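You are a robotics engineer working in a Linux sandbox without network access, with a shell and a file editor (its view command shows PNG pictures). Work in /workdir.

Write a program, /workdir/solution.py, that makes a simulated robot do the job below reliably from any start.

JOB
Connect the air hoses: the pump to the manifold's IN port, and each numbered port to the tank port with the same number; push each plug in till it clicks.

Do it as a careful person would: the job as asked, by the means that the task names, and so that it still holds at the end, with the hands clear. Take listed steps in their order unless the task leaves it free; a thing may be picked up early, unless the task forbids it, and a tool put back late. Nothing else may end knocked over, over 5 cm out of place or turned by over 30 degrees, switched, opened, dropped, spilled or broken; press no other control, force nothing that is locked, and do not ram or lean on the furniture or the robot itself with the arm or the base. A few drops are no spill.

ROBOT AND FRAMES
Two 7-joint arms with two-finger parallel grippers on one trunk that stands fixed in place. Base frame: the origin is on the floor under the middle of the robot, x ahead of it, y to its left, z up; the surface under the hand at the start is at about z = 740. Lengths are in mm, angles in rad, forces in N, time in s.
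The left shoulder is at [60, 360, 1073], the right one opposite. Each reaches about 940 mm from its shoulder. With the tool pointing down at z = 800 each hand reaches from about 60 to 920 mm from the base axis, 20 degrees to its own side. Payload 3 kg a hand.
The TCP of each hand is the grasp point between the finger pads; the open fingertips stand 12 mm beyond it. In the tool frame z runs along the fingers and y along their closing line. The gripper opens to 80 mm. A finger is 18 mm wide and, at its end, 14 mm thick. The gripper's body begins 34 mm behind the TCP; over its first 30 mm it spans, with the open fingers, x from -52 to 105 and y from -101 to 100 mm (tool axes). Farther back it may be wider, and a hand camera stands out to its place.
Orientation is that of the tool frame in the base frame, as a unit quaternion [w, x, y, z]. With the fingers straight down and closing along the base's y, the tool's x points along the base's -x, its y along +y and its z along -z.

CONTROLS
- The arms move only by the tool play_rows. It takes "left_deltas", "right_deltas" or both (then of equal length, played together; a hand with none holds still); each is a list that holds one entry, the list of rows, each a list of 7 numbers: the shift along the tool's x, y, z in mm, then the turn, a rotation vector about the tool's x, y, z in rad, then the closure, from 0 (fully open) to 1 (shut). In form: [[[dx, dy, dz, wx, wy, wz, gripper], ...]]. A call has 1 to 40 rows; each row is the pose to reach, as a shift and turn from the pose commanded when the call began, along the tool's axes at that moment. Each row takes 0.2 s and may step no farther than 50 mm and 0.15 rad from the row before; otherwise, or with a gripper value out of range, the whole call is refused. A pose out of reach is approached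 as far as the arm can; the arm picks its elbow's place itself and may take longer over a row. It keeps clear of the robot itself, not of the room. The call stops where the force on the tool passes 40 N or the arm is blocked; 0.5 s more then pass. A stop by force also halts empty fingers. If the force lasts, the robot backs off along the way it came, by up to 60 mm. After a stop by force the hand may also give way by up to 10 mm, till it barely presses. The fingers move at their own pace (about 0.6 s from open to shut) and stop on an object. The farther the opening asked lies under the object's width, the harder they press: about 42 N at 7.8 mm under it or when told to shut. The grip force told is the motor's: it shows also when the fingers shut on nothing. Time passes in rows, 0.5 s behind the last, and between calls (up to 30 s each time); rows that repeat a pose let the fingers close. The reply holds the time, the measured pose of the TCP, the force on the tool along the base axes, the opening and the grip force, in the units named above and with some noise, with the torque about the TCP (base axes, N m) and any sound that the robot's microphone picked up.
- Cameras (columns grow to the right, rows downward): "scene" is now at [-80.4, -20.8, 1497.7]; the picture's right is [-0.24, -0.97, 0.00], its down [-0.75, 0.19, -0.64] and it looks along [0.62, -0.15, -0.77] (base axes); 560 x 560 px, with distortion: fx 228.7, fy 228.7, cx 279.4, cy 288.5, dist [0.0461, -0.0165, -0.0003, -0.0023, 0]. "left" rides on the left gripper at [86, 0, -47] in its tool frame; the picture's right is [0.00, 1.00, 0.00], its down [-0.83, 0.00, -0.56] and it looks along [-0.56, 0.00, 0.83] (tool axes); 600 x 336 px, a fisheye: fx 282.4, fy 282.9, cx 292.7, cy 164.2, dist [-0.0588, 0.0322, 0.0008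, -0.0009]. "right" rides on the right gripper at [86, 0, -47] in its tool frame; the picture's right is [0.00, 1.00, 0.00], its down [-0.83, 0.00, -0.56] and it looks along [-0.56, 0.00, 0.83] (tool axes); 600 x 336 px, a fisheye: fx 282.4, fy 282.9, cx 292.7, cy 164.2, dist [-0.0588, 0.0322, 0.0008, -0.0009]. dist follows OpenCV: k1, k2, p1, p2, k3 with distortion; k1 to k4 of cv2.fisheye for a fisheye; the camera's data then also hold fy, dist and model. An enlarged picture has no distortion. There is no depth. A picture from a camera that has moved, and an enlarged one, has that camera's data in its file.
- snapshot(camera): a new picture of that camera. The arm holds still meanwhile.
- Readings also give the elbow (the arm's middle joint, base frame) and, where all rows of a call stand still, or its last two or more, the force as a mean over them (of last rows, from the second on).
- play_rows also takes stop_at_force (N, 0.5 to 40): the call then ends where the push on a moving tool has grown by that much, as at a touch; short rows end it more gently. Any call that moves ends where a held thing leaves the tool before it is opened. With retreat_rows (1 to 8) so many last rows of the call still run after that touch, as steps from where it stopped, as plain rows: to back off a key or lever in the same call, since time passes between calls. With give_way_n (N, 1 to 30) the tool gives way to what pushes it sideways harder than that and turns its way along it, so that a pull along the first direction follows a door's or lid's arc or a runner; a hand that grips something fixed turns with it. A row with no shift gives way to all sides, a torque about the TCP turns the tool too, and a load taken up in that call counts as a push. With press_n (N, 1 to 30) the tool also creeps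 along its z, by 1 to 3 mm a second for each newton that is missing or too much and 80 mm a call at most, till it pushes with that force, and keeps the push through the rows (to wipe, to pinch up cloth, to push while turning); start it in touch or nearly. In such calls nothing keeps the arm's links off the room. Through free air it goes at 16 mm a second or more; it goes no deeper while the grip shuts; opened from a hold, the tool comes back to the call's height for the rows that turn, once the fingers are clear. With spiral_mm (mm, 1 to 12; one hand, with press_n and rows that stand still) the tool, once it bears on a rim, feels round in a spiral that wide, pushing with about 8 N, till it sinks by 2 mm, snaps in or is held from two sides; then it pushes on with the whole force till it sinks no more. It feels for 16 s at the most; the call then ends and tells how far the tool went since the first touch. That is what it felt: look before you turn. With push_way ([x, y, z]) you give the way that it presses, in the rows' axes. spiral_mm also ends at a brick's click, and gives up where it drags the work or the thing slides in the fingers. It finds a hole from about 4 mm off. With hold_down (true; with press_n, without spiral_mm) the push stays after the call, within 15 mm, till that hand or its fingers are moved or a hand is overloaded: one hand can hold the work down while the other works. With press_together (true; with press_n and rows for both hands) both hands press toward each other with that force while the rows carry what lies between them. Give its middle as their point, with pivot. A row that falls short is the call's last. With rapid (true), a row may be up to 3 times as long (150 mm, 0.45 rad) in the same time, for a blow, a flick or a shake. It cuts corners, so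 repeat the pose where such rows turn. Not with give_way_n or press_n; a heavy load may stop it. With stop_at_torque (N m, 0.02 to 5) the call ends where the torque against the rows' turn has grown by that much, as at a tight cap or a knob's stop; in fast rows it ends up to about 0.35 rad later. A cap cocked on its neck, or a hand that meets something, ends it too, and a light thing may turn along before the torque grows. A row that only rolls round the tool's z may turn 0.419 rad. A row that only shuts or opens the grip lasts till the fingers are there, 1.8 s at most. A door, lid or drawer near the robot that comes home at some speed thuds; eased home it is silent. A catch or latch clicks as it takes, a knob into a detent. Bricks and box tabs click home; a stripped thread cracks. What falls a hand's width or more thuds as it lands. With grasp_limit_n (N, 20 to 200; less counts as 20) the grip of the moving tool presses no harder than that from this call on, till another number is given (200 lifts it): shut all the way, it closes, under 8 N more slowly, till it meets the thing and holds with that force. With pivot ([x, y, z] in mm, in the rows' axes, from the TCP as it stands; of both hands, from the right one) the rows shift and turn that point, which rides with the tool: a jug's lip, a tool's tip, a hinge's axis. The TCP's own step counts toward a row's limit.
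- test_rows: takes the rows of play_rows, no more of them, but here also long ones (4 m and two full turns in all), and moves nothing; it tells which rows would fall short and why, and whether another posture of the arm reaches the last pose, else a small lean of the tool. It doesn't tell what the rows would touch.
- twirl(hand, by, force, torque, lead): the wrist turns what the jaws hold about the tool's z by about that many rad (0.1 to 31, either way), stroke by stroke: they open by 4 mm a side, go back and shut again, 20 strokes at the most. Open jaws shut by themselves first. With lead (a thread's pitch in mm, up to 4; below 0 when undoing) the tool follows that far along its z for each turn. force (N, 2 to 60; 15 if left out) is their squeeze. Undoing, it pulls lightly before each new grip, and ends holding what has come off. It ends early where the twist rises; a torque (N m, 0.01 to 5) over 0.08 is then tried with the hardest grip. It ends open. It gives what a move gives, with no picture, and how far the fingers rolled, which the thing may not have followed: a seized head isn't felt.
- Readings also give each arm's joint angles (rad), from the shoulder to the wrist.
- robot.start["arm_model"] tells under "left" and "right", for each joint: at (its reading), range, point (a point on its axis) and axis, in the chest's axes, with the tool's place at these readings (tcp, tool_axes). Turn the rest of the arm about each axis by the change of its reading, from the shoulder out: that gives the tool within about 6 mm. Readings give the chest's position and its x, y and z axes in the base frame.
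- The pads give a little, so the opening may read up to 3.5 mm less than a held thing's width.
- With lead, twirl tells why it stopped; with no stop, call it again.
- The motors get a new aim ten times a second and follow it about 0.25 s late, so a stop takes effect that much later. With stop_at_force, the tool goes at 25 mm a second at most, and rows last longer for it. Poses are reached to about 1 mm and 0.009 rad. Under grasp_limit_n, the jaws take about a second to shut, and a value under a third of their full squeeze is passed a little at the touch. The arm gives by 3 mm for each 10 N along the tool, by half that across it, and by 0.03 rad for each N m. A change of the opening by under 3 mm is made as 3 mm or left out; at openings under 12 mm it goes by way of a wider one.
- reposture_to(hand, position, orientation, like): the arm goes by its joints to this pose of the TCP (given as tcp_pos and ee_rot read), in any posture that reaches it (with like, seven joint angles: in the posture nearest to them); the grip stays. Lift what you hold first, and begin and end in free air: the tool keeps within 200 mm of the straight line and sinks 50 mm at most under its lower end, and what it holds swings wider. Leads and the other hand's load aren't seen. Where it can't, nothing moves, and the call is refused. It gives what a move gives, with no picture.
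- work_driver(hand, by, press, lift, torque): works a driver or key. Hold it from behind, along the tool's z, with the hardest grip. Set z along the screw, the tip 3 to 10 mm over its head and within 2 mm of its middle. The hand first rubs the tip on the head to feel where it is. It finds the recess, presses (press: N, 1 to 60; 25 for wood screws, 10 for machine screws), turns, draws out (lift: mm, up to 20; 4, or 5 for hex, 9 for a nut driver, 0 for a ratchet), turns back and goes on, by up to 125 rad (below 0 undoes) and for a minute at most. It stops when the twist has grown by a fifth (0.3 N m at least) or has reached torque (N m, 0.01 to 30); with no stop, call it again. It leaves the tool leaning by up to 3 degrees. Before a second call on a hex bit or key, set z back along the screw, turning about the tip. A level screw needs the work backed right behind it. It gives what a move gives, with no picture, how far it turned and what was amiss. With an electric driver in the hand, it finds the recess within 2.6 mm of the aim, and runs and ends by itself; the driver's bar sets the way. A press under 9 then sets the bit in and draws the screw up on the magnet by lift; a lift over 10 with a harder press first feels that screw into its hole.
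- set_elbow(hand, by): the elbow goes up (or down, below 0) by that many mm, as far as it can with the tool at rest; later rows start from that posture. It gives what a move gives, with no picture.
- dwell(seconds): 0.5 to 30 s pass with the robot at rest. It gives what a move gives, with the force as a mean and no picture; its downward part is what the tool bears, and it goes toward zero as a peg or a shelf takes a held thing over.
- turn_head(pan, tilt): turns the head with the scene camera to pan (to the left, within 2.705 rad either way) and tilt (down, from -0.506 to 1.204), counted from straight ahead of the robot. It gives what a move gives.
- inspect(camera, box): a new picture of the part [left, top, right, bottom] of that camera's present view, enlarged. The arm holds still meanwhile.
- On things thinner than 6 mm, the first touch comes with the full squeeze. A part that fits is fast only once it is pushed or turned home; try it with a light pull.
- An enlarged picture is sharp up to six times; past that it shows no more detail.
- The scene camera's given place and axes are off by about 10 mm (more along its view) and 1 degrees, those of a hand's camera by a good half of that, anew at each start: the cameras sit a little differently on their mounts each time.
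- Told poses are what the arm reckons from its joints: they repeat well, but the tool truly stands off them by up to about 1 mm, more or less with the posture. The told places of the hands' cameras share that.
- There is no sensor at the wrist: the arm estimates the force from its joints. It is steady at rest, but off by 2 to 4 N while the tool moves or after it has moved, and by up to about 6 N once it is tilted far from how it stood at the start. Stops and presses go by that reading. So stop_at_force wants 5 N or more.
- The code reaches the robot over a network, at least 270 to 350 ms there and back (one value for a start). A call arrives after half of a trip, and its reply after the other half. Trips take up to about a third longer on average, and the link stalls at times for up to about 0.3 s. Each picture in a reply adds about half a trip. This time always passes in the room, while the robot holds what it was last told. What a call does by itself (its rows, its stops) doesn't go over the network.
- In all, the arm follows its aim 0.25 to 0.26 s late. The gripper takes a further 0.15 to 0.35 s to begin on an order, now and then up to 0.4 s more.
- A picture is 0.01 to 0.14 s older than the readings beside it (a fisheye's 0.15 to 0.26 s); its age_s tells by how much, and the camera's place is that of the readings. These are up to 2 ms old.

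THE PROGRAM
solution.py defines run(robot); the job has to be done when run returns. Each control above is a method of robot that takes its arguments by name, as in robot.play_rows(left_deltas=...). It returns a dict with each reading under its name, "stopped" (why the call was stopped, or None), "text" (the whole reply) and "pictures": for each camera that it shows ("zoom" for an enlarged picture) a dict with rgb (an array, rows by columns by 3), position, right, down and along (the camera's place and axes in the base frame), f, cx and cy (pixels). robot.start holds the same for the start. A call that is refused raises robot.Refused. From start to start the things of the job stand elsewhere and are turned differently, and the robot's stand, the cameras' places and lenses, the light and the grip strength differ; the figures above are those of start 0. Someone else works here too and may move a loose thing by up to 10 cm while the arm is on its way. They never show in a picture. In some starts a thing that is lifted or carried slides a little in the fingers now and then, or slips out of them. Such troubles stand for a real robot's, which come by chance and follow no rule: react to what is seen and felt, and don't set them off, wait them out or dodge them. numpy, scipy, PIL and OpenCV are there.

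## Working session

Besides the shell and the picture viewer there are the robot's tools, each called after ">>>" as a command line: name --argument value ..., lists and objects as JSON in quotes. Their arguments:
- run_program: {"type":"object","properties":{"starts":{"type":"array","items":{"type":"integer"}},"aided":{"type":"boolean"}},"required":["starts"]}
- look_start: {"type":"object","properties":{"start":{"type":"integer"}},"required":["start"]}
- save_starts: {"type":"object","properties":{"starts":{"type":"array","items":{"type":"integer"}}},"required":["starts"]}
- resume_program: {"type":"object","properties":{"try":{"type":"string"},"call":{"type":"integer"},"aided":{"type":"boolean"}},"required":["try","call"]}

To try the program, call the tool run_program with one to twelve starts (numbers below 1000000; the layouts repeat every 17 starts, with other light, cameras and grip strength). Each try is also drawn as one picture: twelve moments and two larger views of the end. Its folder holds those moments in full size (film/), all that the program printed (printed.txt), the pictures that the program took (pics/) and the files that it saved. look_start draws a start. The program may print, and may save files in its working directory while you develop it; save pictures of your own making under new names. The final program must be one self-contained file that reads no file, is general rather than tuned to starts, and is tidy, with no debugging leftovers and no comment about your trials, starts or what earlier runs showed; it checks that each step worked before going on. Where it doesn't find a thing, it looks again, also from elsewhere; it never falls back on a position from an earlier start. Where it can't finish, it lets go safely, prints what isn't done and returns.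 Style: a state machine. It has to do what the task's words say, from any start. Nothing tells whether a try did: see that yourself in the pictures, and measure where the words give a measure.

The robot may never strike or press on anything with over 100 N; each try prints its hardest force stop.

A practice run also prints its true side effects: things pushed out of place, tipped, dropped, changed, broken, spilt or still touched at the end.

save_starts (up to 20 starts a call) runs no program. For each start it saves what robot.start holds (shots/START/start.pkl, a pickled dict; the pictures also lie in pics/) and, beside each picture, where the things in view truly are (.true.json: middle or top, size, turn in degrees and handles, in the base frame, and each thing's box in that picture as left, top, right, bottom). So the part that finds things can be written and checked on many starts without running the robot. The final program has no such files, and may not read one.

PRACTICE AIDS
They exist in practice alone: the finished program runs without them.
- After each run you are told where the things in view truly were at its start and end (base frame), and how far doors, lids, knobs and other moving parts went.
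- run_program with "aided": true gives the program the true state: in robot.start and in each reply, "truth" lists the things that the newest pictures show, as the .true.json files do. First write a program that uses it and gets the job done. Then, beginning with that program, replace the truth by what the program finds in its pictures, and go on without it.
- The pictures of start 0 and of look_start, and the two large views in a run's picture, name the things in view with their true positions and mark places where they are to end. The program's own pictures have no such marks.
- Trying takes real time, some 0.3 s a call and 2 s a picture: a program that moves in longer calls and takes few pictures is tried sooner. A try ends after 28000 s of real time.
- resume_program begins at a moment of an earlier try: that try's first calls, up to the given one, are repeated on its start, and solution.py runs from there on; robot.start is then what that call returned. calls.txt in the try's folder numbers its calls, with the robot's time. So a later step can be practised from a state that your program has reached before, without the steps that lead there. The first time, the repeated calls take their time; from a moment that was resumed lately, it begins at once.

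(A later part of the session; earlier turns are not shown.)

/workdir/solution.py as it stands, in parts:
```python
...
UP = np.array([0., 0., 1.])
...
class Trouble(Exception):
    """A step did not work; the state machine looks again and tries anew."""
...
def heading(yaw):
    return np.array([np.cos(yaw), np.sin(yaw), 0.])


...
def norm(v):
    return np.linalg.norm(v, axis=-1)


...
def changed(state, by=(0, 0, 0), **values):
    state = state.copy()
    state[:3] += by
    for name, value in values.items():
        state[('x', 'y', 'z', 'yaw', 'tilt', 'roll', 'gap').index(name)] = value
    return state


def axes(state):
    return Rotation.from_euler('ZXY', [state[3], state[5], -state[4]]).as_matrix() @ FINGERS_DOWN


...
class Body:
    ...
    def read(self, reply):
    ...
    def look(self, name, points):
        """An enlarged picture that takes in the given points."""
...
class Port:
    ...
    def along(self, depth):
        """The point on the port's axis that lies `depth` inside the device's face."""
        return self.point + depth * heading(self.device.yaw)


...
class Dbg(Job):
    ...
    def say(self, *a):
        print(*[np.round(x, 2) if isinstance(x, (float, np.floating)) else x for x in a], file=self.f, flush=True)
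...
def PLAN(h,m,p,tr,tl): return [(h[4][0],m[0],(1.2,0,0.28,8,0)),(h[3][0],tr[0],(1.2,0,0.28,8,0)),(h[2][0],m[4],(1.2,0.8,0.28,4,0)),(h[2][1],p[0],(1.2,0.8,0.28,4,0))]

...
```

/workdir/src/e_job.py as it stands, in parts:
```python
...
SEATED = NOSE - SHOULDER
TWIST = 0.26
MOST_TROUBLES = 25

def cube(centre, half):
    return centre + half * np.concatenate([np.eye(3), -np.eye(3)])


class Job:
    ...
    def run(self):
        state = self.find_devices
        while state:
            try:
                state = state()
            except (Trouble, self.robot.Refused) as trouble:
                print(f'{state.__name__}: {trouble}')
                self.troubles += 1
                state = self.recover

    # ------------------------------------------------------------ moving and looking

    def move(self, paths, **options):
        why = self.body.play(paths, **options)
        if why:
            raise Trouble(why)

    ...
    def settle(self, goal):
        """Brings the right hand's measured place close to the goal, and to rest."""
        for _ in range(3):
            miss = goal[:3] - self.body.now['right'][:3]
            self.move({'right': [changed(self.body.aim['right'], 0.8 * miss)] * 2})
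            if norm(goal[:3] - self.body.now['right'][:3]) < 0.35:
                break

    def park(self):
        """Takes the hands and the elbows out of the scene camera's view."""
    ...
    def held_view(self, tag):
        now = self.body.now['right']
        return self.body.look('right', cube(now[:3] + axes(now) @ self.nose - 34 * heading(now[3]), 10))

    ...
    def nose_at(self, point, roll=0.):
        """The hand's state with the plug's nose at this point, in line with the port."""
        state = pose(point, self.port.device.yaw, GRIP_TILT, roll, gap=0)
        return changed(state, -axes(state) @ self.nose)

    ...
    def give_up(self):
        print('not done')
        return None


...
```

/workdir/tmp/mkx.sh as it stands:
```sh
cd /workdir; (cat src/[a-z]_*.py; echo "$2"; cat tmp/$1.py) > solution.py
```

```bash
cd /workdir; for r in 009 010 011 012 013; do echo "== $r"; cut -c1-200 runs/${r}_start0/printed.txt | head -50; done
```

```text
== 009
26.2 right [689.7, -310.7, 797.3] [0.287, 0.0, 0.958, 0.001] F [-0.1, 0.1, -2.1] M [-0.21, -0.11, 0.02] gap 11.4 42.0 stop None []
27.3 right [701.2, -310.7, 796.8] [0.286, 0.0, 0.958, 0.001] F [-0.3, 1.0, -1.9] M [-0.28, -0.08, -0.06] gap 11.4 41.6 stop None []
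[[712.0, -311.0, 786.0]] [('air manifold', [772.0, -223.0, 776.0], -90.0)]
29.1 right [703.8, -311.7, 796.9] [0.286, 0.0, 0.958, 0.001] F [-0.1, 1.3, -2.0] M [-0.27, -0.21, -0.09] gap 11.4 41.9 stop None []
   cmd 704.0 [[714.0, -312.0, 786.0]] [('air manifold', [772.0, -223.0, 776.0], -90.0)]
30.6 right [704.6, -311.1, 796.7] [0.286, 0.0, 0.958, 0.001] F [0.2, 1.4, -1.8] M [-0.39, -0.12, 0.03] gap 11.4 41.7 stop None []
   cmd 705.0 [[715.0, -312.0, 786.0]] [('air manifold', [772.0, -223.0, 776.0], -90.0)]
32.0 right [705.3, -311.3, 797.2] [0.286, 0.0, 0.958, 0.001] F [0.2, 1.4, -1.7] M [-0.37, 0.02, -0.08] gap 11.4 41.3 stop None []
   cmd 706.0 [[716.0, -312.0, 787.0]] [('air manifold', [772.0, -223.0, 776.0], -90.0)]
33.4 right [706.4, -311.5, 797.0] [0.286, 0.0, 0.958, 0.001] F [-0.3, 2.0, -1.8] M [-0.42, -0.11, -0.02] gap 11.4 41.6 stop None []
   cmd 707.0 [[717.0, -312.0, 787.0]] [('air manifold', [772.0, -223.0, 776.0], -90.0)]
34.8 right [707.3, -310.8, 797.4] [0.287, 0.0, 0.958, 0.001] F [-1.4, 1.0, -1.3] M [-0.33, -0.13, -0.04] gap 11.4 42.0 stop None []
   cmd 708.0 [[718.0, -311.0, 787.0]] [('air manifold', [772.0, -223.0, 776.0], -90.0)]
36.2 right [707.7, -310.9, 797.4] [0.286, 0.0, 0.958, 0.001] F [-2.8, 1.6, -2.0] M [-0.34, -0.11, 0.01] gap 11.4 42.3 stop None []
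   cmd 709.0 [[718.0, -311.0, 787.0]] [('air manifold', [772.0, -223.0, 776.0], -90.0)]
37.6 right [708.0, -311.1, 797.4] [0.286, 0.0, 0.958, 0.001] F [-3.2, 1.8, -2.3] M [-0.35, -0.09, 0.0] gap 11.4 42.0 stop None []
   cmd 710.0 [[719.0, -311.0, 787.0]] [('air manifold', [772.0, -223.0, 776.0], -90.0)]
39.0 right [709.1, -310.9, 797.3] [0.285, -0.001, 0.959, 0.001] F [-4.6, 2.2, -2.5] M [-0.4, -0.03, 0.02] gap 11.4 42.5 stop None []
   cmd 711.0 [[720.0, -311.0, 787.0]] [('air manifold', [772.0, -223.0, 776.0], -90.0)]
40.5 right [709.5, -310.9, 797.4] [0.285, -0.001, 0.959, 0.001] F [-6.0, 2.4, -2.3] M [-0.41, -0.09, 0.01] gap 11.4 42.0 stop None []
   cmd 712.0 [[720.0, -311.0, 787.0]] [('air manifold', [772.0, -223.0, 776.0], -90.0)]
41.9 right [709.7, -311.0, 797.4] [0.285, -0.001, 0.959, 0.001] F [-6.8, 2.7, -2.2] M [-0.42, -0.1, 0.01] gap 11.4 42.4 stop None []
   cmd 713.0 [[720.0, -311.0, 787.0]] [('air manifold', [772.0, -223.0, 776.0], -90.0)]
43.3 right [711.0, -311.1, 797.4] [0.285, 0.0, 0.959, 0.001] F [-7.4, 1.4, -2.0] M [-0.4, -0.11, -0.14] gap 11.4 41.9 stop None []
   cmd 714.0 [[722.0, -311.0, 787.0]] [('air manifold', [773.0, -223.0, 776.0], -89.0)]
44.7 right [712.4, -311.2, 797.6] [0.285, 0.001, 0.959, 0.001] F [-7.5, 0.9, -1.5] M [-0.37, -0.1, -0.09] gap 11.4 42.3 stop None []
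   cmd 715.0 [[723.0, -312.0, 787.0]] [('air manifold', [773.0, -223.0, 776.0], -89.0)]
46.1 right [712.5, -311.3, 797.6] [0.285, 0.001, 0.959, 0.001] F [-8.4, 0.9, -1.2] M [-0.38, -0.12, -0.1] gap 11.4 42.0 stop None []
   cmd 716.0 [[723.0, -312.0, 787.0]] [('air manifold', [774.0, -223.0, 776.0], -89.0)]
47.5 right [713.7, -311.5, 797.5] [0.285, 0.001, 0.959, 0.001] F [-8.0, 0.6, -1.1] M [-0.36, -0.07, 0.05] gap 11.4 42.2 stop None []
   cmd 717.0 [[724.0, -312.0, 787.0]] [('air manifold', [774.0, -223.0, 776.0], -89.0)]
49.0 right [715.2, -311.7, 797.3] [0.285, 0.001, 0.959, 0.001] F [-8.2, 0.4, -1.3] M [-0.3, -0.06, 0.0] gap 11.4 41.7 stop None []
   cmd 718.0 [[726.0, -312.0, 787.0]] [('air manifold', [775.0, -223.0, 776.0], -89.0)]
50.4 right [715.3, -311.7, 797.3] [0.285, 0.001, 0.959, 0.001] F [-8.6, 0.3, -1.1] M [-0.29, -0.03, -0.02] gap 11.4 42.1 stop None []
   cmd 719.0 [[726.0, -312.0, 787.0]] [('air manifold', [775.0, -223.0, 776.0], -89.0)]
51.8 right [716.6, -312.1, 797.6] [0.285, 0.001, 0.959, 0.001] F [-8.3, 0.6, -0.8] M [-0.22, 0.01, 0.02] gap 11.4 42.1 stop None []
   cmd 720.0 [[727.0, -312.0, 787.0]] [('air manifold', [776.0, -223.0, 776.0], -88.0)]
53.2 right [718.9, -312.2, 797.2] [0.285, 0.002, 0.959, 0.0] F [-6.2, -0.8, -1.4] M [-0.22, 0.0, 0.09] gap 11.4 42.3 stop None []
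   cmd 721.0 [[729.0, -313.0, 787.0]] [('air manifold', [777.0, -223.0, 776.0], -88.0)]
54.6 right [719.0, -312.2, 797.2] [0.285, 0.001, 0.959, 0.0] F [-6.0, -0.9, -1.3] M [-0.19, -0.02, 0.08] gap 11.4 41.6 stop None []
   cmd 722.0 [[729.0, -313.0, 787.0]] [('air manifold', [777.0, -223.0, 776.0], -88.0)]
56.0 right [719.4, -312.2, 797.3] [0.284, 0.002, 0.959, 0.0] F [-9.3, -0.9, -0.5] M [-0.21, 0.0, 0.07] gap 11.4 42.2 stop None []
   cmd 723.0 [[730.0, -313.0, 787.0]] [('air manifold', [777.0, -223.0, 776.0], -88.0)]
58.5 right [719.4, -312.1, 797.2] [0.284, 0.002, 0.959, 0.0] F [-1.4, 0.8, -1.0] M [-0.2, -0.07, 0.1] gap 28.6 0.0 stop None []
59.7 right [701.4, -311.2, 857.5] [0.284, 0.001, 0.959, -0.001] F [0.4, 1.1, -1.7] M [-0.24, 0.01, 0.06] gap 28.6 0.1 stop None []
61.6 right [677.5, -311.2, 850.2] [-0.001, -0.001, 1.0, 0.001] F [1.6, -1.3, 0.1] M [0.03, 0.36, -0.04] gap 28.6 0.0 stop None []
[[730.0, -313.0, 787.0]] [('air manifold', [777.0, -223.0, 776.0], -88.0)]
== 010
705.0 [704.9, -222.8, 797.8] F [0.5, 0.6, -0.8] M [-0.29, 0.0, 0.16] [[716.0, -223.0, 787.0]] [([772.0, -223.0, 776.0], -90.0)] []
706.0 [704.9, -222.8, 797.8] F [0.5, 0.6, -0.8] M [-0.29, 0.0, 0.17] [[715.0, -223.0, 787.0]] [([772.0, -223.0, 776.0], -90.0)] []
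707.0 [706.0, -222.6, 797.8] F [0.6, 0.9, -1.0] M [-0.28, 0.01, 0.06] [[716.0, -223.0, 787.0]] [([772.0, -223.0, 776.0], -90.0)] []
708.0 [707.0, -222.9, 797.7] F [-0.9, 1.4, -1.1] M [-0.33, 0.1, 0.08] [[718.0, -223.0, 787.0]] [([772.0, -223.0, 776.0], -90.0)] []
709.0 [707.5, -222.9, 797.7] F [-1.7, 1.6, -1.4] M [-0.29, 0.09, 0.08] [[718.0, -223.0, 787.0]] [([772.0, -223.0, 776.0], -90.0)] []
710.0 [708.0, -223.0, 797.7] F [-2.9, 1.6, -1.3] M [-0.31, 0.07, 0.11] [[719.0, -223.0, 787.0]] [([772.0, -223.0, 776.0], -90.0)] []
711.0 [708.6, -223.3, 797.7] F [-4.1, 0.6, -0.9] M [-0.32, 0.09, 0.01] [[719.0, -223.0, 787.0]] [([772.0, -223.0, 776.0], -90.0)] []
712.0 [709.0, -223.3, 797.8] F [-5.4, 0.3, -0.5] M [-0.3, 0.1, 0.01] [[720.0, -223.0, 787.0]] [([772.0, -223.0, 776.0], -90.0)] []
713.0 [709.8, -222.9, 797.8] F [-6.9, -0.2, -0.1] M [-0.17, 0.09, 0.02] [[720.0, -223.0, 787.0]] [([772.0, -223.0, 776.0], -90.0)] []
714.0 [710.0, -222.8, 797.8] F [-8.3, -0.4, 0.2] M [-0.2, 0.09, 0.0] [[721.0, -223.0, 787.0]] [([773.0, -223.0, 776.0], -90.0)] []
715.0 [710.7, -223.0, 797.7] F [-9.1, -0.3, 0.3] M [-0.2, 0.03, 0.08] [[721.0, -223.0, 787.0]] [([773.0, -223.0, 776.0], -90.0)] []
716.0 [710.9, -223.0, 797.7] F [-11.4, -0.1, 0.7] M [-0.22, 0.04, 0.05] [[722.0, -223.0, 787.0]] [([773.0, -223.0, 776.0], -90.0)] []
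717.0 [711.0, -223.1, 797.7] F [-11.6, 0.0, 0.7] M [-0.23, 0.06, 0.04] [[722.0, -223.0, 787.0]] [([773.0, -223.0, 776.0], -90.0)] []
718.0 [712.4, -223.0, 797.9] F [-12.1, 0.8, 0.6] M [-0.24, 0.02, 0.05] [[723.0, -223.0, 787.0]] [([774.0, -223.0, 776.0], -90.0)] []
719.0 [715.4, -224.1, 797.7] F [-7.9, -0.9, 0.2] M [-0.22, 0.22, -0.08] [[726.0, -224.0, 787.0]] [([777.0, -224.0, 776.0], -88.0)] []
720.0 [715.5, -224.1, 797.7] F [-10.6, -1.1, 0.7] M [-0.22, 0.25, -0.09] [[726.0, -224.0, 787.0]] [([777.0, -224.0, 776.0], -88.0)] []
721.0 [716.1, -223.8, 797.7] F [-10.7, -1.3, 0.3] M [-0.25, 0.14, -0.11] [[727.0, -224.0, 787.0]] [([777.0, -224.0, 776.0], -89.0)] []
722.0 [716.5, -223.8, 797.7] F [-12.5, -1.4, 0.8] M [-0.28, 0.14, -0.1] [[727.0, -224.0, 787.0]] [([778.0, -223.0, 776.0], -89.0)] []
723.0 [717.1, -223.8, 797.4] F [-12.5, -1.8, 1.0] M [-0.3, 0.11, -0.09] [[728.0, -224.0, 787.0]] [([778.0, -223.0, 776.0], -89.0)] []
724.0 [719.9, -222.8, 797.4] F [-7.9, 0.1, -0.7] M [-0.1, 0.1, 0.08] [[731.0, -223.0, 787.0]] [([781.0, -223.0, 776.0], -90.0)] []
== 011
[{'name': 'air manifold', 'centre': [773.0, -223.0, 776.0], 'size': [240.0, 70.0, 62.0], 'yaw': -90.0, 'tilt': 0, 'foot_top_z': [745.0, 807.0]}]
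714 2 [710.6, -222.9, 797.8] F [-9.7, -0.3, 3.1] M [-0.15, 0.01, 0.06] [[721.0, -223.0, 787.0]] [([773.0, -223.0, 776.0], -90.0)] []
715 4 [710.9, -223.0, 795.5] F [-9.9, -0.4, 3.6] M [-0.29, 0.03, 0.09] [[721.0, -223.0, 786.0]] [([773.0, -223.0, 776.0], -90.0)] []
716 6 [711.2, -222.9, 794.4] F [-13.7, -0.9, 5.8] M [-0.14, 0.18, 0.14] [[722.0, -223.0, 785.0]] [([773.0, -223.0, 776.0], -90.0)] []
717 8 [711.6, -223.0, 794.1] F [-15.2, -1.3, 7.5] M [-0.14, 0.2, 0.15] [[722.0, -223.0, 785.0]] [([773.0, -223.0, 776.0], -90.0)] []
718 9 [712.0, -222.9, 792.3] F [-16.5, -1.5, 7.5] M [-0.16, 0.32, 0.08] [[722.0, -223.0, 784.0]] [([773.0, -223.0, 776.0], -90.0)] []
719 10 [712.5, -222.8, 791.6] F [-18.5, -2.9, 8.7] M [-0.19, 0.33, 0.05] [[722.0, -223.0, 783.0]] [([773.0, -223.0, 776.0], -90.0)] []
720 11 [717.1, -222.8, 790.6] F [-6.3, -0.2, 6.0] M [-0.18, 0.17, 0.06] [[727.0, -223.0, 783.0]] [([778.0, -222.0, 776.0], -88.0)] []
721 12 [717.8, -222.9, 789.9] F [-8.4, -1.4, 8.2] M [-0.16, 0.15, 0.04] [[727.0, -223.0, 783.0]] [([778.0, -222.0, 776.0], -88.0)] []
722 13 [718.6, -222.9, 789.5] F [-10.3, -1.8, 9.1] M [-0.14, 0.12, 0.02] [[727.0, -223.0, 782.0]] [([778.0, -222.0, 776.0], -88.0)] []
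723 14 [718.8, -222.9, 789.3] F [-13.6, -2.0, 10.8] M [-0.16, 0.07, 0.03] [[727.0, -223.0, 782.0]] [([778.0, -222.0, 776.0], -88.0)] []
724 15 [719.1, -222.6, 788.8] F [-16.6, -1.7, 12.1] M [-0.16, 0.1, 0.05] [[728.0, -223.0, 782.0]] [([778.0, -222.0, 776.0], -88.0)] []
725 16 [719.3, -222.6, 788.6] F [-17.3, -2.0, 12.8] M [-0.17, 0.09, 0.06] [[728.0, -223.0, 782.0]] [([778.0, -222.0, 776.0], -88.0)] []
726 16 [719.7, -222.6, 788.0] F [-19.3, -1.3, 12.3] M [-0.17, 0.08, 0.09] [[728.0, -223.0, 781.0]] [([779.0, -222.0, 776.0], -88.0)] []
727 16 [720.1, -222.6, 787.5] F [-21.7, -1.0, 11.3] M [-0.17, 0.02, 0.1] [[728.0, -223.0, 781.0]] [([779.0, -222.0, 776.0], -88.0)] []
728 16 [720.7, -222.7, 787.2] F [-21.6, -1.0, 11.4] M [-0.16, 0.03, 0.1] [[729.0, -223.0, 781.0]] [([779.0, -222.0, 776.0], -88.0)] []
729 16 [726.2, -222.3, 786.7] F [-8.0, -0.4, 7.7] M [-0.18, 0.05, 0.05] [[734.0, -223.0, 781.0]] [([785.0, -223.0, 776.0], -90.0)] []
== 012
29.1 right [688.2, 59.1, 798.5] [0.285, -0.002, 0.959, 0.0] F [0.2, 1.7, -2.0] M [-0.45, -0.03, 0.02] gap 11.4 41.8 stop None []
31.5 left [649.9, 199.7, 1050.5] [0.0, -0.002, 1.0, 0.001] F [-1.4, 0.4, -0.1] M [0.04, 0.0, 0.26] gap 0.0 30.8 stop None []
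33.5 left [785.6, 100.0, 950.6] [0.0, -0.002, 1.0, 0.001] F [0.2, -0.5, 0.8] M [0.08, 0.16, 0.07] gap 0.0 30.4 stop None []
34.6 left [784.8, 100.2, 917.9] [0.001, -0.002, 1.0, 0.0] F [1.5, 3.0, 1.2] M [-0.39, 0.18, 0.13] gap 0.0 30.6 stop None []
37.8 left [785.2, 100.1, 912.5] [0.003, -0.001, 1.0, -0.001] F [-10.7, 3.4, 28.4] M [0.12, 0.11, 0.15] gap 0.0 30.6 stop None []
39.6 right [698.4, 58.9, 797.8] [0.286, -0.002, 0.958, 0.0] F [-0.2, 0.9, -1.6] M [-0.35, -0.08, -0.05] gap 11.4 42.3 stop None []
703.0 [701.2, 58.8, 798.1] F [-0.3, 0.7, -1.6] M [-0.32, 0.02, 0.07] [[712.0, 59.0, 788.0]] [([781.0, 100.0, 822.0], -90.0)] []
704.0 [702.0, 59.1, 797.7] F [-0.8, 1.1, -1.6] M [-0.27, -0.18, -0.05] [[713.0, 59.0, 787.0]] [([781.0, 100.0, 822.0], -90.0)] []
705.0 [703.0, 59.1, 797.9] F [-0.4, 0.8, -1.8] M [-0.39, -0.1, -0.05] [[714.0, 59.0, 787.0]] [([781.0, 100.0, 822.0], -90.0)] []
706.0 [704.1, 59.2, 798.1] F [-0.5, 0.6, -1.8] M [-0.18, -0.16, 0.03] [[715.0, 59.0, 787.0]] [([781.0, 100.0, 822.0], -90.0)] []
707.0 [704.6, 58.6, 798.3] F [-0.7, 0.5, -1.9] M [-0.15, -0.09, 0.07] [[715.0, 58.0, 788.0]] [([781.0, 100.0, 822.0], -90.0)] []
708.0 [705.8, 58.3, 798.2] F [-2.4, -1.0, -1.0] M [-0.37, -0.11, -0.06] [[717.0, 58.0, 787.0]] [([781.0, 100.0, 822.0], -90.0)] []
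709.0 [705.8, 58.3, 798.2] F [-2.9, -0.9, -0.6] M [-0.37, -0.14, -0.04] [[717.0, 58.0, 787.0]] [([781.0, 100.0, 822.0], -90.0)] []
710.0 [706.5, 58.3, 798.1] F [-3.8, -0.9, -0.6] M [-0.35, -0.18, -0.12] [[717.0, 58.0, 787.0]] [([781.0, 100.0, 822.0], -90.0)] []
711.0 [707.0, 58.3, 798.1] F [-5.5, -1.4, -0.1] M [-0.33, -0.14, -0.1] [[718.0, 58.0, 787.0]] [([781.0, 100.0, 822.0], -90.0)] []
712.0 [707.9, 58.3, 798.0] F [-6.5, -1.3, -0.1] M [-0.35, -0.13, -0.14] [[719.0, 58.0, 787.0]] [([781.0, 100.0, 822.0], -90.0)] []
713.0 [708.5, 58.2, 798.1] F [-8.8, -3.6, 0.7] M [-0.4, -0.13, -0.14] [[719.0, 58.0, 787.0]] [([781.0, 100.0, 822.0], -90.0)] []
714.0 [708.8, 58.2, 798.1] F [-9.6, -3.9, 0.9] M [-0.36, -0.13, -0.11] [[720.0, 58.0, 787.0]] [([781.0, 100.0, 822.0], -90.0)] []
715.0 [709.3, 58.5, 798.3] F [-11.5, -4.1, 1.2] M [-0.33, -0.08, -0.06] [[720.0, 58.0, 787.0]] [([781.0, 100.0, 822.0], -90.0)] []
716.0 [709.5, 58.5, 798.3] F [-12.7, -4.4, 1.5] M [-0.32, -0.06, -0.1] [[720.0, 58.0, 787.0]] [([781.0, 100.0, 822.0], -90.0)] []
717.0 [710.2, 58.5, 798.2] F [-14.2, -4.6, 1.8] M [-0.27, 0.04, -0.12] [[721.0, 58.0, 787.0]] [([781.0, 100.0, 822.0], -90.0)] []
718.0 [710.3, 58.5, 798.3] F [-14.6, -4.5, 0.6] M [-0.28, 0.07, -0.12] [[721.0, 58.0, 787.0]] [([782.0, 100.0, 822.0], -90.0)] []
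719.0 [710.7, 58.5, 798.1] F [-16.7, -4.8, 1.1] M [-0.36, 0.04, -0.17] [[721.0, 58.0, 787.0]] [([782.0, 100.0, 822.0], -90.0)] []
720.0 [711.2, 58.5, 798.1] F [-18.4, -4.9, 1.2] M [-0.4, 0.07, -0.2] [[722.0, 58.0, 787.0]] [([782.0, 100.0, 822.0], -90.0)] []
721.0 [711.2, 58.6, 797.9] F [-19.5, -5.3, 1.3] M [-0.38, 0.09, -0.19] [[722.0, 58.0, 787.0]] [([782.0, 100.0, 822.0], -90.0)] []
722.0 [714.2, 58.7, 797.9] F [-16.1, -6.1, 0.2] M [-0.34, -0.06, -0.15] [[725.0, 58.0, 787.0]] [([782.0, 100.0, 822.0], -90.0)] ['heard: snap']
723.0 [715.3, 58.5, 797.8] F [-16.4, -5.5, 0.1] M [-0.28, -0.11, -0.13] [[726.0, 58.0, 787.0]] [([782.0, 100.0, 822.0], -90.0)] []
724.0 [715.6, 58.6, 797.8] F [-17.5, -5.8, 0.4] M [-0.28, -0.07, -0.09] [[726.0, 58.0, 787.0]] [([782.0, 100.0, 822.0], -90.0)] []
725.0 [715.7, 58.6, 797.8] F [-20.9, -6.4, 1.1] M [-0.27, -0.07, -0.05] [[726.0, 58.0, 787.0]] [([782.0, 100.0, 822.0], -90.0)] []
726.0 [715.9, 58.6, 797.7] F [-20.7, -6.3, 1.0] M [-0.26, -0.07, -0.06] [[727.0, 58.0, 787.0]] [([782.0, 100.0, 822.0], -90.0)] []
727.0 [716.1, 58.7, 797.5] F [-24.3, -8.0, 1.6] M [-0.32, -0.07, -0.08] [[727.0, 58.0, 787.0]] [([782.0, 100.0, 822.0], -90.0)] []
728.0 [716.5, 58.4, 797.9] F [-27.0, -8.2, 2.5] M [-0.29, -0.02, -0.05] [[727.0, 58.0, 787.0]] [([783.0, 100.0, 822.0], -90.0)] []
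729.0 [716.8, 58.4, 797.7] F [-29.3, -8.2, 3.0] M [-0.32, 0.09, -0.01] [[727.0, 58.0, 787.0]] [([783.0, 100.0, 822.0], -90.0)] []
== 013
twist
[710.4, -222.8, 798.0] F [-8.7, -0.5, 0.3] M [-0.15, 0.09, 0.05] [[721.0, -223.0, 787.0]] [([773.0, -223.0, 776.0], -90.0)] []
[712.0, -222.8, 797.7] F [-3.2, 0.1, -1.3] M [-0.2, 0.14, 0.11] [[722.0, -223.0, 787.0]] [([773.0, -223.0, 776.0], -90.0)] []
[712.1, -222.8, 797.7] F [-6.2, -0.2, -0.4] M [-0.21, 0.14, 0.07] [[723.0, -223.0, 787.0]] [([773.0, -223.0, 776.0], -90.0)] []
[712.7, -222.9, 797.1] F [-3.7, 0.2, -1.6] M [-0.16, 0.06, 0.1] [[723.0, -223.0, 787.0]] [([773.0, -223.0, 776.0], -90.0)] []
[712.8, -222.9, 797.2] F [-5.9, -0.2, -2.2] M [-0.18, 0.05, 0.1] [[723.0, -223.0, 787.0]] [([773.0, -223.0, 776.0], -90.0)] []
[714.2, -222.9, 797.3] F [-3.9, 0.8, -2.8] M [-0.32, 0.07, 0.12] [[725.0, -223.0, 787.0]] [([773.0, -223.0, 776.0], -90.0)] []
yaw
[714.8, -223.2, 797.2] F [-3.3, 0.9, -1.5] M [-0.23, 0.09, 0.12] [[725.0, -223.0, 787.0]] [([774.0, -223.0, 776.0], -90.0)] []
[715.0, -223.2, 797.7] F [-3.5, 1.2, -4.0] M [-0.29, 0.17, -0.16] [[725.0, -223.0, 787.0]] [([774.0, -223.0, 776.0], -90.0)] []
```

```bash
cd /workdir; tail -40 runs/014_start0/solution.py; echo ======; tail -45 runs/013_start0/solution.py;  echo ======; tail -45 runs/012_start0/solution.py; for r in 015 016; do echo "== $r"; cut -c1-200 runs/${r}_start0/printed.txt | head -40; done
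```

```text
                if abs(a-1)>0.04 or np.hypot(*np.subtract(ei[0],eo[0]))>0.08*max(eo[1]) or min(eo[1])<0.3*max(eo[1]): continue
                found.append((eo[0][0],eo[0][1],max(eo[1])/2))
    out=[]
    for f in sorted(found,key=lambda f:-f[2]):
        if all(np.hypot(f[0]-g[0],f[1]-g[1])>g[2] for g in out): out.append(f)
    return out
def fit_ring(pic,C,n,R0=11.):
    n=np.array(n,float); a=np.cross([0,0,1.],n); a/=np.linalg.norm(a); b=np.cross(n,a)
    o=np.array(pic['position']); img=cv2.GaussianBlur(pic['rgb'].astype(np.float32),(0,0),0.7)
    ang=np.linspace(0,2*np.pi,90,endpoint=False); D=np.cos(ang)[:,None]*a+np.sin(ang)[:,None]*b
    for w in (3,1.5,1.2):
        rr=np.arange(R0-w,R0+w,0.05)
        u=project(pic,C+D[:,None]*rr[None,:,None]).astype(np.float32)
        S=cv2.remap(img,u[...,0],u[...,1],cv2.INTER_LINEAR)
        dcol=np.median(S[:,0],0)-np.median(S[:,-1],0); s=S@dcol/(dcol@dcol)
        g=np.clip(-np.gradient(s,axis=1),0,None)**2
        r=(g*rr).sum(1)/(g.sum(1)+1e-12)
        f=lambda x:np.hypot(r*np.cos(ang)-x[0],r*np.sin(ang)-x[1])-x[2]
        x=least_squares(f,[0,0,R0],loss='cauchy',f_scale=0.1).x
        C=C+x[0]*a+x[1]*b; C=o+(C-o)*R0/x[2]
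    return C,np.median(abs(f(x)))
def run(robot):
    b=Rb(robot); th=np.radians(33); b.g['right']=1
    Ri=toolR(0,th)
    y=-222.6; z=797.5
    b.P['right']=(np.array([714,y,z]),Ri)
    def wig(axis,amp,piv,cycles,adv):
        p0,R0=b.P['right']; rows=[]
        A=[0.5,1,0.5,0,-0.5,-1,-0.5,0]*cycles
        for i,a in enumerate(A):
            rows.append([*map(float,R0.T@np.array(axis)*adv*(i+1)/len(A)),*map(float,R0.T@np.array(axis)*amp*a),1])
        r=robot.play_rows(right_deltas=[rows],pivot=list(map(float,R0.T@np.array(piv))))
        b.P['right']=(p0+np.array(axis)*adv,R0)
        print(r['t'],b.P['right'][0][0],end=' '); brief(r)
    for k in range(9):
        wig([1,0,0],0.28,[20,0,-10.5],1,1.0)
    b.go('right',g=0.65,hold=1,quiet=True)
    b.go('right',b.P['right'][0]+[-20,0,60],quiet=True)
    b.go('right',[725,y,850],toolR(0,-0.3),quiet=True)
    robot.inspect(camera='right',box=[230,150,360,280])
======
                o=cs[j]
                if not 0.22<cv2.contourArea(c)/max(1,cv2.contourArea(o))<0.55: continue
                ei,eo=cv2.fitEllipse(c),cv2.fitEllipse(o)
                a=cv2.contourArea(o)/(np.pi*eo[1][0]*eo[1][1]/4)
                if abs(a-1)>0.04 or np.hypot(*np.subtract(ei[0],eo[0]))>0.08*max(eo[1]) or min(eo[1])<0.3*max(eo[1]): continue
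                found.append((eo[0][0],eo[0][1],max(eo[1])/2))
    out=[]
    for f in sorted(found,key=lambda f:-f[2]):
        if all(np.hypot(f[0]-g[0],f[1]-g[1])>g[2] for g in out): out.append(f)
    return out
def fit_ring(pic,C,n,R0=11.):
    n=np.array(n,float); a=np.cross([0,0,1.],n); a/=np.linalg.norm(a); b=np.cross(n,a)
    o=np.array(pic['position']); img=cv2.GaussianBlur(pic['rgb'].astype(np.float32),(0,0),0.7)
    ang=np.linspace(0,2*np.pi,90,endpoint=False); D=np.cos(ang)[:,None]*a+np.sin(ang)[:,None]*b
    for w in (3,1.5,1.2):
        rr=np.arange(R0-w,R0+w,0.05)
        u=project(pic,C+D[:,None]*rr[None,:,None]).astype(np.float32)
        S=cv2.remap(img,u[...,0],u[...,1],cv2.INTER_LINEAR)
        dcol=np.median(S[:,0],0)-np.median(S[:,-1],0); s=S@dcol/(dcol@dcol)
        g=np.clip(-np.gradient(s,axis=1),0,None)**2
        r=(g*rr).sum(1)/(g.sum(1)+1e-12)
        f=lambda x:np.hypot(r*np.cos(ang)-x[0],r*np.sin(ang)-x[1])-x[2]
        x=least_squares(f,[0,0,R0],loss='cauchy',f_scale=0.1).x
        C=C+x[0]*a+x[1]*b; C=o+(C-o)*R0/x[2]
    return C,np.median(abs(f(x)))
def run(robot):
    b=Rb(robot); th=np.radians(33); b.g['right']=1
    Ri=toolR(0,th)
    y=-222.6; z=797.5
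    b.P['right']=(np.array([714,y,z]),Ri)
    def wig(axis,amp,piv,cycles):
        p0,R0=b.P['right']; rows=[]
        for k in range(cycles):
            for a in (0.33,0.67,1,0.67,0.33,0,-0.33,-0.67,-1,-0.67,-0.33,0):
                rows.append([0,0,0,*map(float,R0.T@np.array(axis)*amp*a),1])
        r=robot.play_rows(right_deltas=[rows+[rows[-1]]*2],pivot=list(map(float,R0.T@np.array(piv))))
        brief(r)
    print('twist')
    for x in (714.5,715.5,716.5):
        brief(b.go('right',[x,y,z],Ri,hold=2,quiet=True))
        wig([1,0,0],0.3,[20,0,-10.5],2)
    print('yaw')
    wig([0,0,1],0.06,[28,0,-10.5],2)
    wig([0,0,1],0.12,[28,0,-10.5],1)
    robot.inspect(camera='right',box=[230,200,360,336])
======
            for i,c in enumerate(cs):
                j=hier[0][i][3]
                if j<0 or len(c)<14: continue
                o=cs[j]
                if not 0.22<cv2.contourArea(c)/max(1,cv2.contourArea(o))<0.55: continue
                ei,eo=cv2.fitEllipse(c),cv2.fitEllipse(o)
                a=cv2.contourArea(o)/(np.pi*eo[1][0]*eo[1][1]/4)
                if abs(a-1)>0.04 or np.hypot(*np.subtract(ei[0],eo[0]))>0.08*max(eo[1]) or min(eo[1])<0.3*max(eo[1]): continue
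                found.append((eo[0][0],eo[0][1],max(eo[1])/2))
    out=[]
    for f in sorted(found,key=lambda f:-f[2]):
        if all(np.hypot(f[0]-g[0],f[1]-g[1])>g[2] for g in out): out.append(f)
    return out
def fit_ring(pic,C,n,R0=11.):
    n=np.array(n,float); a=np.cross([0,0,1.],n); a/=np.linalg.norm(a); b=np.cross(n,a)
    o=np.array(pic['position']); img=cv2.GaussianBlur(pic['rgb'].astype(np.float32),(0,0),0.7)
    ang=np.linspace(0,2*np.pi,90,endpoint=False); D=np.cos(ang)[:,None]*a+np.sin(ang)[:,None]*b
    for w in (3,1.5,1.2):
        rr=np.arange(R0-w,R0+w,0.05)
        u=project(pic,C+D[:,None]*rr[None,:,None]).astype(np.float32)
        S=cv2.remap(img,u[...,0],u[...,1],cv2.INTER_LINEAR)
        dcol=np.median(S[:,0],0)-np.median(S[:,-1],0); s=S@dcol/(dcol@dcol)
        g=np.clip(-np.gradient(s,axis=1),0,None)**2
        r=(g*rr).sum(1)/(g.sum(1)+1e-12)
        f=lambda x:np.hypot(r*np.cos(ang)-x[0],r*np.sin(ang)-x[1])-x[2]
        x=least_squares(f,[0,0,R0],loss='cauchy',f_scale=0.1).x
        C=C+x[0]*a+x[1]*b; C=o+(C-o)*R0/x[2]
    return C,np.median(abs(f(x)))
def run(robot):
    b=Rb(robot); th=np.radians(33); b.g['right']=1
    Ri=toolR(0,th)
    y=58.3; z=797.3
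    b.go('right',[620,-200,850],Ri,quiet=True)
    b.go('right',[620,y,850],Ri,quiet=True)
    b.go('right',[690,y,z],Ri)
    b.go('left',[650,200,1050],toolR(),g=1)
    b.go('left',[785,100,950],toolR())
    b.go('left',[785,100,918],toolR())
    r=robot.play_rows(left_deltas=[[[0,0,0,0,0,0,1]]*12],press_n=28,hold_down=True); b.say('left',r)
    b.go('right',[700,y,z],Ri)
    robot.snapshot(camera='right')
    for x in np.arange(703,730,1.0):
        r=b.go('right',[x,y,z],Ri,hold=2,quiet=True); print(x,end=' '); brief(r)
        if r['right_wrist_force'][0]<-28: break
    robot.inspect(camera='right',box=[230,200,360,336])
== 015
== 016
3.1 None [ 450.7  398.6 1049.5] [ 599.6 -400.7 1049.9] [ 0.8 -0.1  0.7] [ 0.5 -0.9  0.9] 80.1 80.1 
dict_keys(['stopped', 'text', 't', 'left_tcp_pos', 'left_ee_rot', 'left_wrist_force', 'left_moment', 'left_finger_gap', 'left_finger_force', 'left_joint angles', 'left_elbow', 'right_tcp_pos', 'right_
left_tcp_pos: [450.7, 398.6, 1049.5]
left_ee_rot: [0.0, 0.0, 1.0, 0.0]
left_wrist_force: [0.7, 0.2, 0.7]
left_moment: [0.0, 0.11, 0.06]
left_finger_gap: 80.1
left_finger_force: 0.0
left_joint angles: [0.239, -0.475, -0.323, 2.587, -0.171, 1.016, 0.042]
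left_elbow: [-7.1, 402.9, 1390.2]
right_tcp_pos: [599.6, -400.8, 1050.0]
right_ee_rot: [0.0, -0.001, 1.0, 0.0]
right_wrist_force: [0.5, -0.9, 0.9]
right_moment: [0.08, 0.33, 0.03]
right_finger_gap: 80.1
right_finger_force: 0.1
right_joint angles: [-0.084, 0.002, 0.009, 2.122, 0.0, 1.018, -0.077]
right_elbow: [142.9, -366.0, 1389.0]
chest position: [-0.0, 0.1, 1072.9]
chest axes: [[1.0, 0.0, 0.0], [0.0, 1.0, 0.0], [0.0, 0.0, 1.0]]
head pan, tilt: [0.002, 0.848]
[[[685.0, 144.0, 751.0], [688.0, -395.0, 752.0]], [[648.0, 44.0, 751.0], [651.0, -495.0, 752.0]], [[609.0, 143.0, 751.0], [612.0, -395.0, 751.0]], [[572.0, 43.0, 751.0], [575.0, -496.0, 751.0]], [[533
[ 673.72 -286.97  915.72    0.81    0.3     0.     80.  ]
8.8 None [ 450.5  398.8 1049.6] [ 673.3 -287.8  915.9] [-0.5  0.1  0.3] [ 0.  -1.1  0. ] 80.1 80.1 
[ 681.09 -298.03  860.54    0.51    0.58    0.5    80.  ]
11.8 None [ 450.4  398.7 1049.7] [ 680.8 -298.   860.9] [-0.1 -0.4 -1.5] [ 1.2 -1.6  1.4] 80.1 80.1 
[ 679.08 -221.7   858.84    0.01    0.58    0.     80.  ]
15.2 None [ 450.3  398.4 1049.8] [ 678.9 -223.2  858.6] [-1.2  1.4 -0.7] [ 0.2  1.5 -0.6] 80.1 80.1 
[ 680.94 -145.76  859.74   -0.49    0.58   -0.5    80.  ]
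17.8 None [ 450.3  398.4 1049.6] [ 680.6 -146.7  860. ] [-1.6 -1.3  1.3] [0.3 0.7 0.3] 80.1 80.1 
[ 674.17 -157.04  915.72   -0.79    0.3     0.     80.  ]
20.1 None [ 450.3  398.4 1049.5] [ 673.7 -157.8  915.4] [-1.1  1.4  1.5] [ 0.4  0.5 -0.4] 80.1 80.1 
[ 694.18 -221.64  928.46    0.01    0.      0.     80.  ]
22.8 None [ 450.3  398.4 1049.5] [ 694.  -222.1  928.6] [ 0.1  2.5 -0.2] [0.5 0.4 0.9] 80.1 80.1 
[ 645.91 -280.63  873.09    0.01    0.45    0.6    80.  ]
25.3 None [ 450.2  398.6 1049.4] [ 646.2 -281.2  873.4] [1.1 0.5 0.6] [ 1.7  0.2 -1.5] 80.1 80.1 
[ 645.25 -163.47  872.16    0.01    0.45   -0.6    80.  ]
28.7 None [ 449.8  399.  1049.5] [ 644.9 -164.1  872.2] [-1.2 -0.4 -0.2] [-0.3  0.7 -0.8] 80.1 80.1 
{'stopped': None, 'text': 'every row is in reach', 'every row is in reach': '', 'pictures': {}}
{'stopped': None, 'text': 'every row is in reach', 'every row is in reach': '', 'pictures': {}}
```

View /workdir/runs/027_start7/film.png

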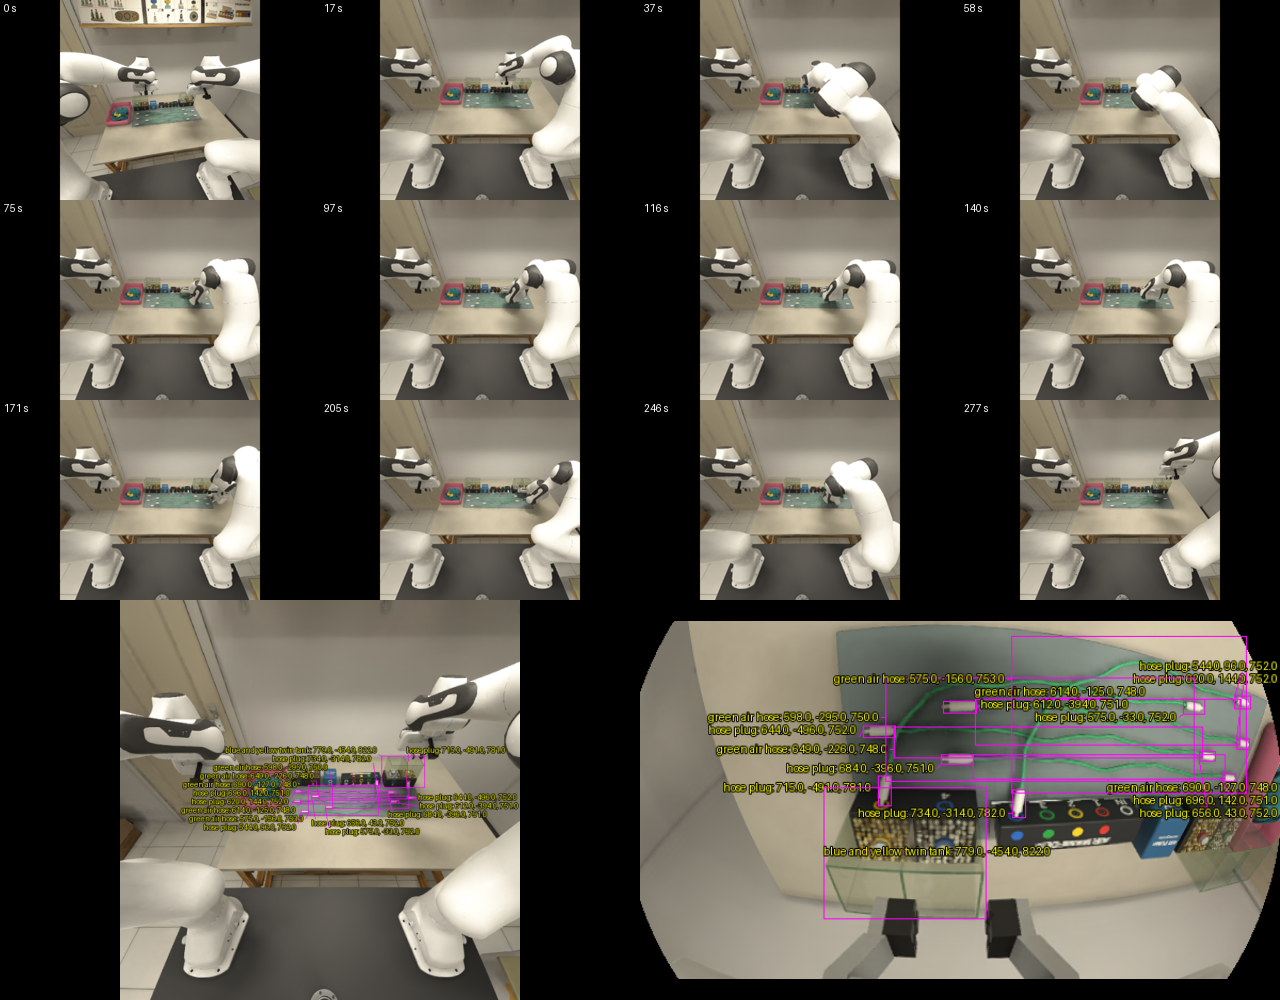

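```bash
cd /workdir; python3 - <<'E'
s=open('src/e_job.py').read()
s=s.replace('''        state = self.find_devices
        while state:
            try:
                state = state()
            except (Trouble, self.robot.Refused) as trouble:
                print(f'{state.__name__}: {trouble}')
                self.troubles += 1
                state = self.recover
''','''        state = self.find_devices
        for _ in range(MOST_STEPS):
            try:
                state = state()
            except (Trouble, self.robot.Refused) as trouble:
                print(f'{state.__name__}: {trouble}')
                self.troubles += 1
                state = self.recover
            if state is None:
                return
            if self.troubles > MOST_TROUBLES:
                break
        self.give_up()
''').replace("MOST_TROUBLES = 25","MOST_TROUBLES, MOST_STEPS = 25, 250")
open('src/e_job.py','w').write(s)
E
cat > tmp/x5.py <<'E'

MOST_TROUBLES, MOST_STEPS = 4, 40
class X(Dbg):
    k=-1
    def crowded(self): return None
    def survey(self):
        if self.k<0:
            super().survey(); self.h=list(self.hoses)
        else: self.park()
        self.k+=1
        m,p,tr,tl=self.room.devices
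        plan=PLAN(self.h,m.ports,p.ports,tr.ports,tl.ports)
        if self.k>=len(plan): return None
        self.plug,self.port,self.var=plan[self.k]
        return self.pick
    def recover(self):
        return self.release if self.room and self.links else None
    def dev(self):
        return [t['centre'][:2] + [t['yaw']] for t in self.body.reply.get('truth', []) if 'hose' not in t['name'] and 'mat' not in t['name'] and norm(np.array(t['centre'][:2]) - self.port.device.centre[:2]) < 70]
    def state(self,*a):
        body=self.body; now = body.now['right']
        miss = now[:3] + axes(now) @ self.nose - self.port.point
        pl=[(*t['centre'],t['tilt']) for t in body.reply.get('truth', []) if t['name']=='hose plug' and norm(t['centre']-now[:3])<30]
        self.say('  ',*a,miss,np.degrees(now[3:6]),body.force['right'],self.dev(),pl,body.heard)
        return miss
    def push(self):
        port, body = self.port, self.body
        pre,feed,amp,rows=self.var; self.say('VAR',self.var,port.point)
        way = heading(port.device.yaw)
        self.move({'right': [self.nose_at(port.along(-12) + 22 * UP), self.nose_at(port.along(-8))]}, step=20)
        self.settle(self.nose_at(port.along(-3)))
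        self.held_view('aligned')
        body.look('right',cube(port.point,80))
        self.say(np.array(body.reply['right_joint angles']).round(2).tolist())
        offset = body.aim['right'][:3] - self.nose_at(port.along(-3))[:3]
        self.move({'right':[changed(body.aim['right'],(pre+3)*way)]*2},step=1.)
        depth = pre
        self.state(depth)
        swing = 2/np.pi*np.arcsin(np.sin(2*np.pi*np.arange(1,rows+1)/rows))
        for k in range(16):
            self.move({'right': [self.nose_at(port.along(depth + feed * (i + 1) / rows) + offset, amp * s) for i, s in enumerate(swing)]}, turn=0.149)
            depth += feed
            miss=self.state(depth)
            if 'snap' in body.heard:
                port.clicked = True
                return self.release
            if miss @ way > SEATED + 6: break
        raise Trouble('no click')
def run(robot):
    X(robot).run()
E
bash tmp/mkx.sh x5 "PLAN=lambda h,m,p,tr,tl:[(h[0][0],m[0],(6,0.7,0.25,32)),(h[1][0],tr[0],(6,0.7,0.25,32)),(h[3][0],tr[1],(6,0.5,0.12,16)),(h[4][0],m[1],(6,0.5,0.12,16))]"; python3 -m pyflakes solution.py
```

```text
python3.13: No module named pyflakes
```

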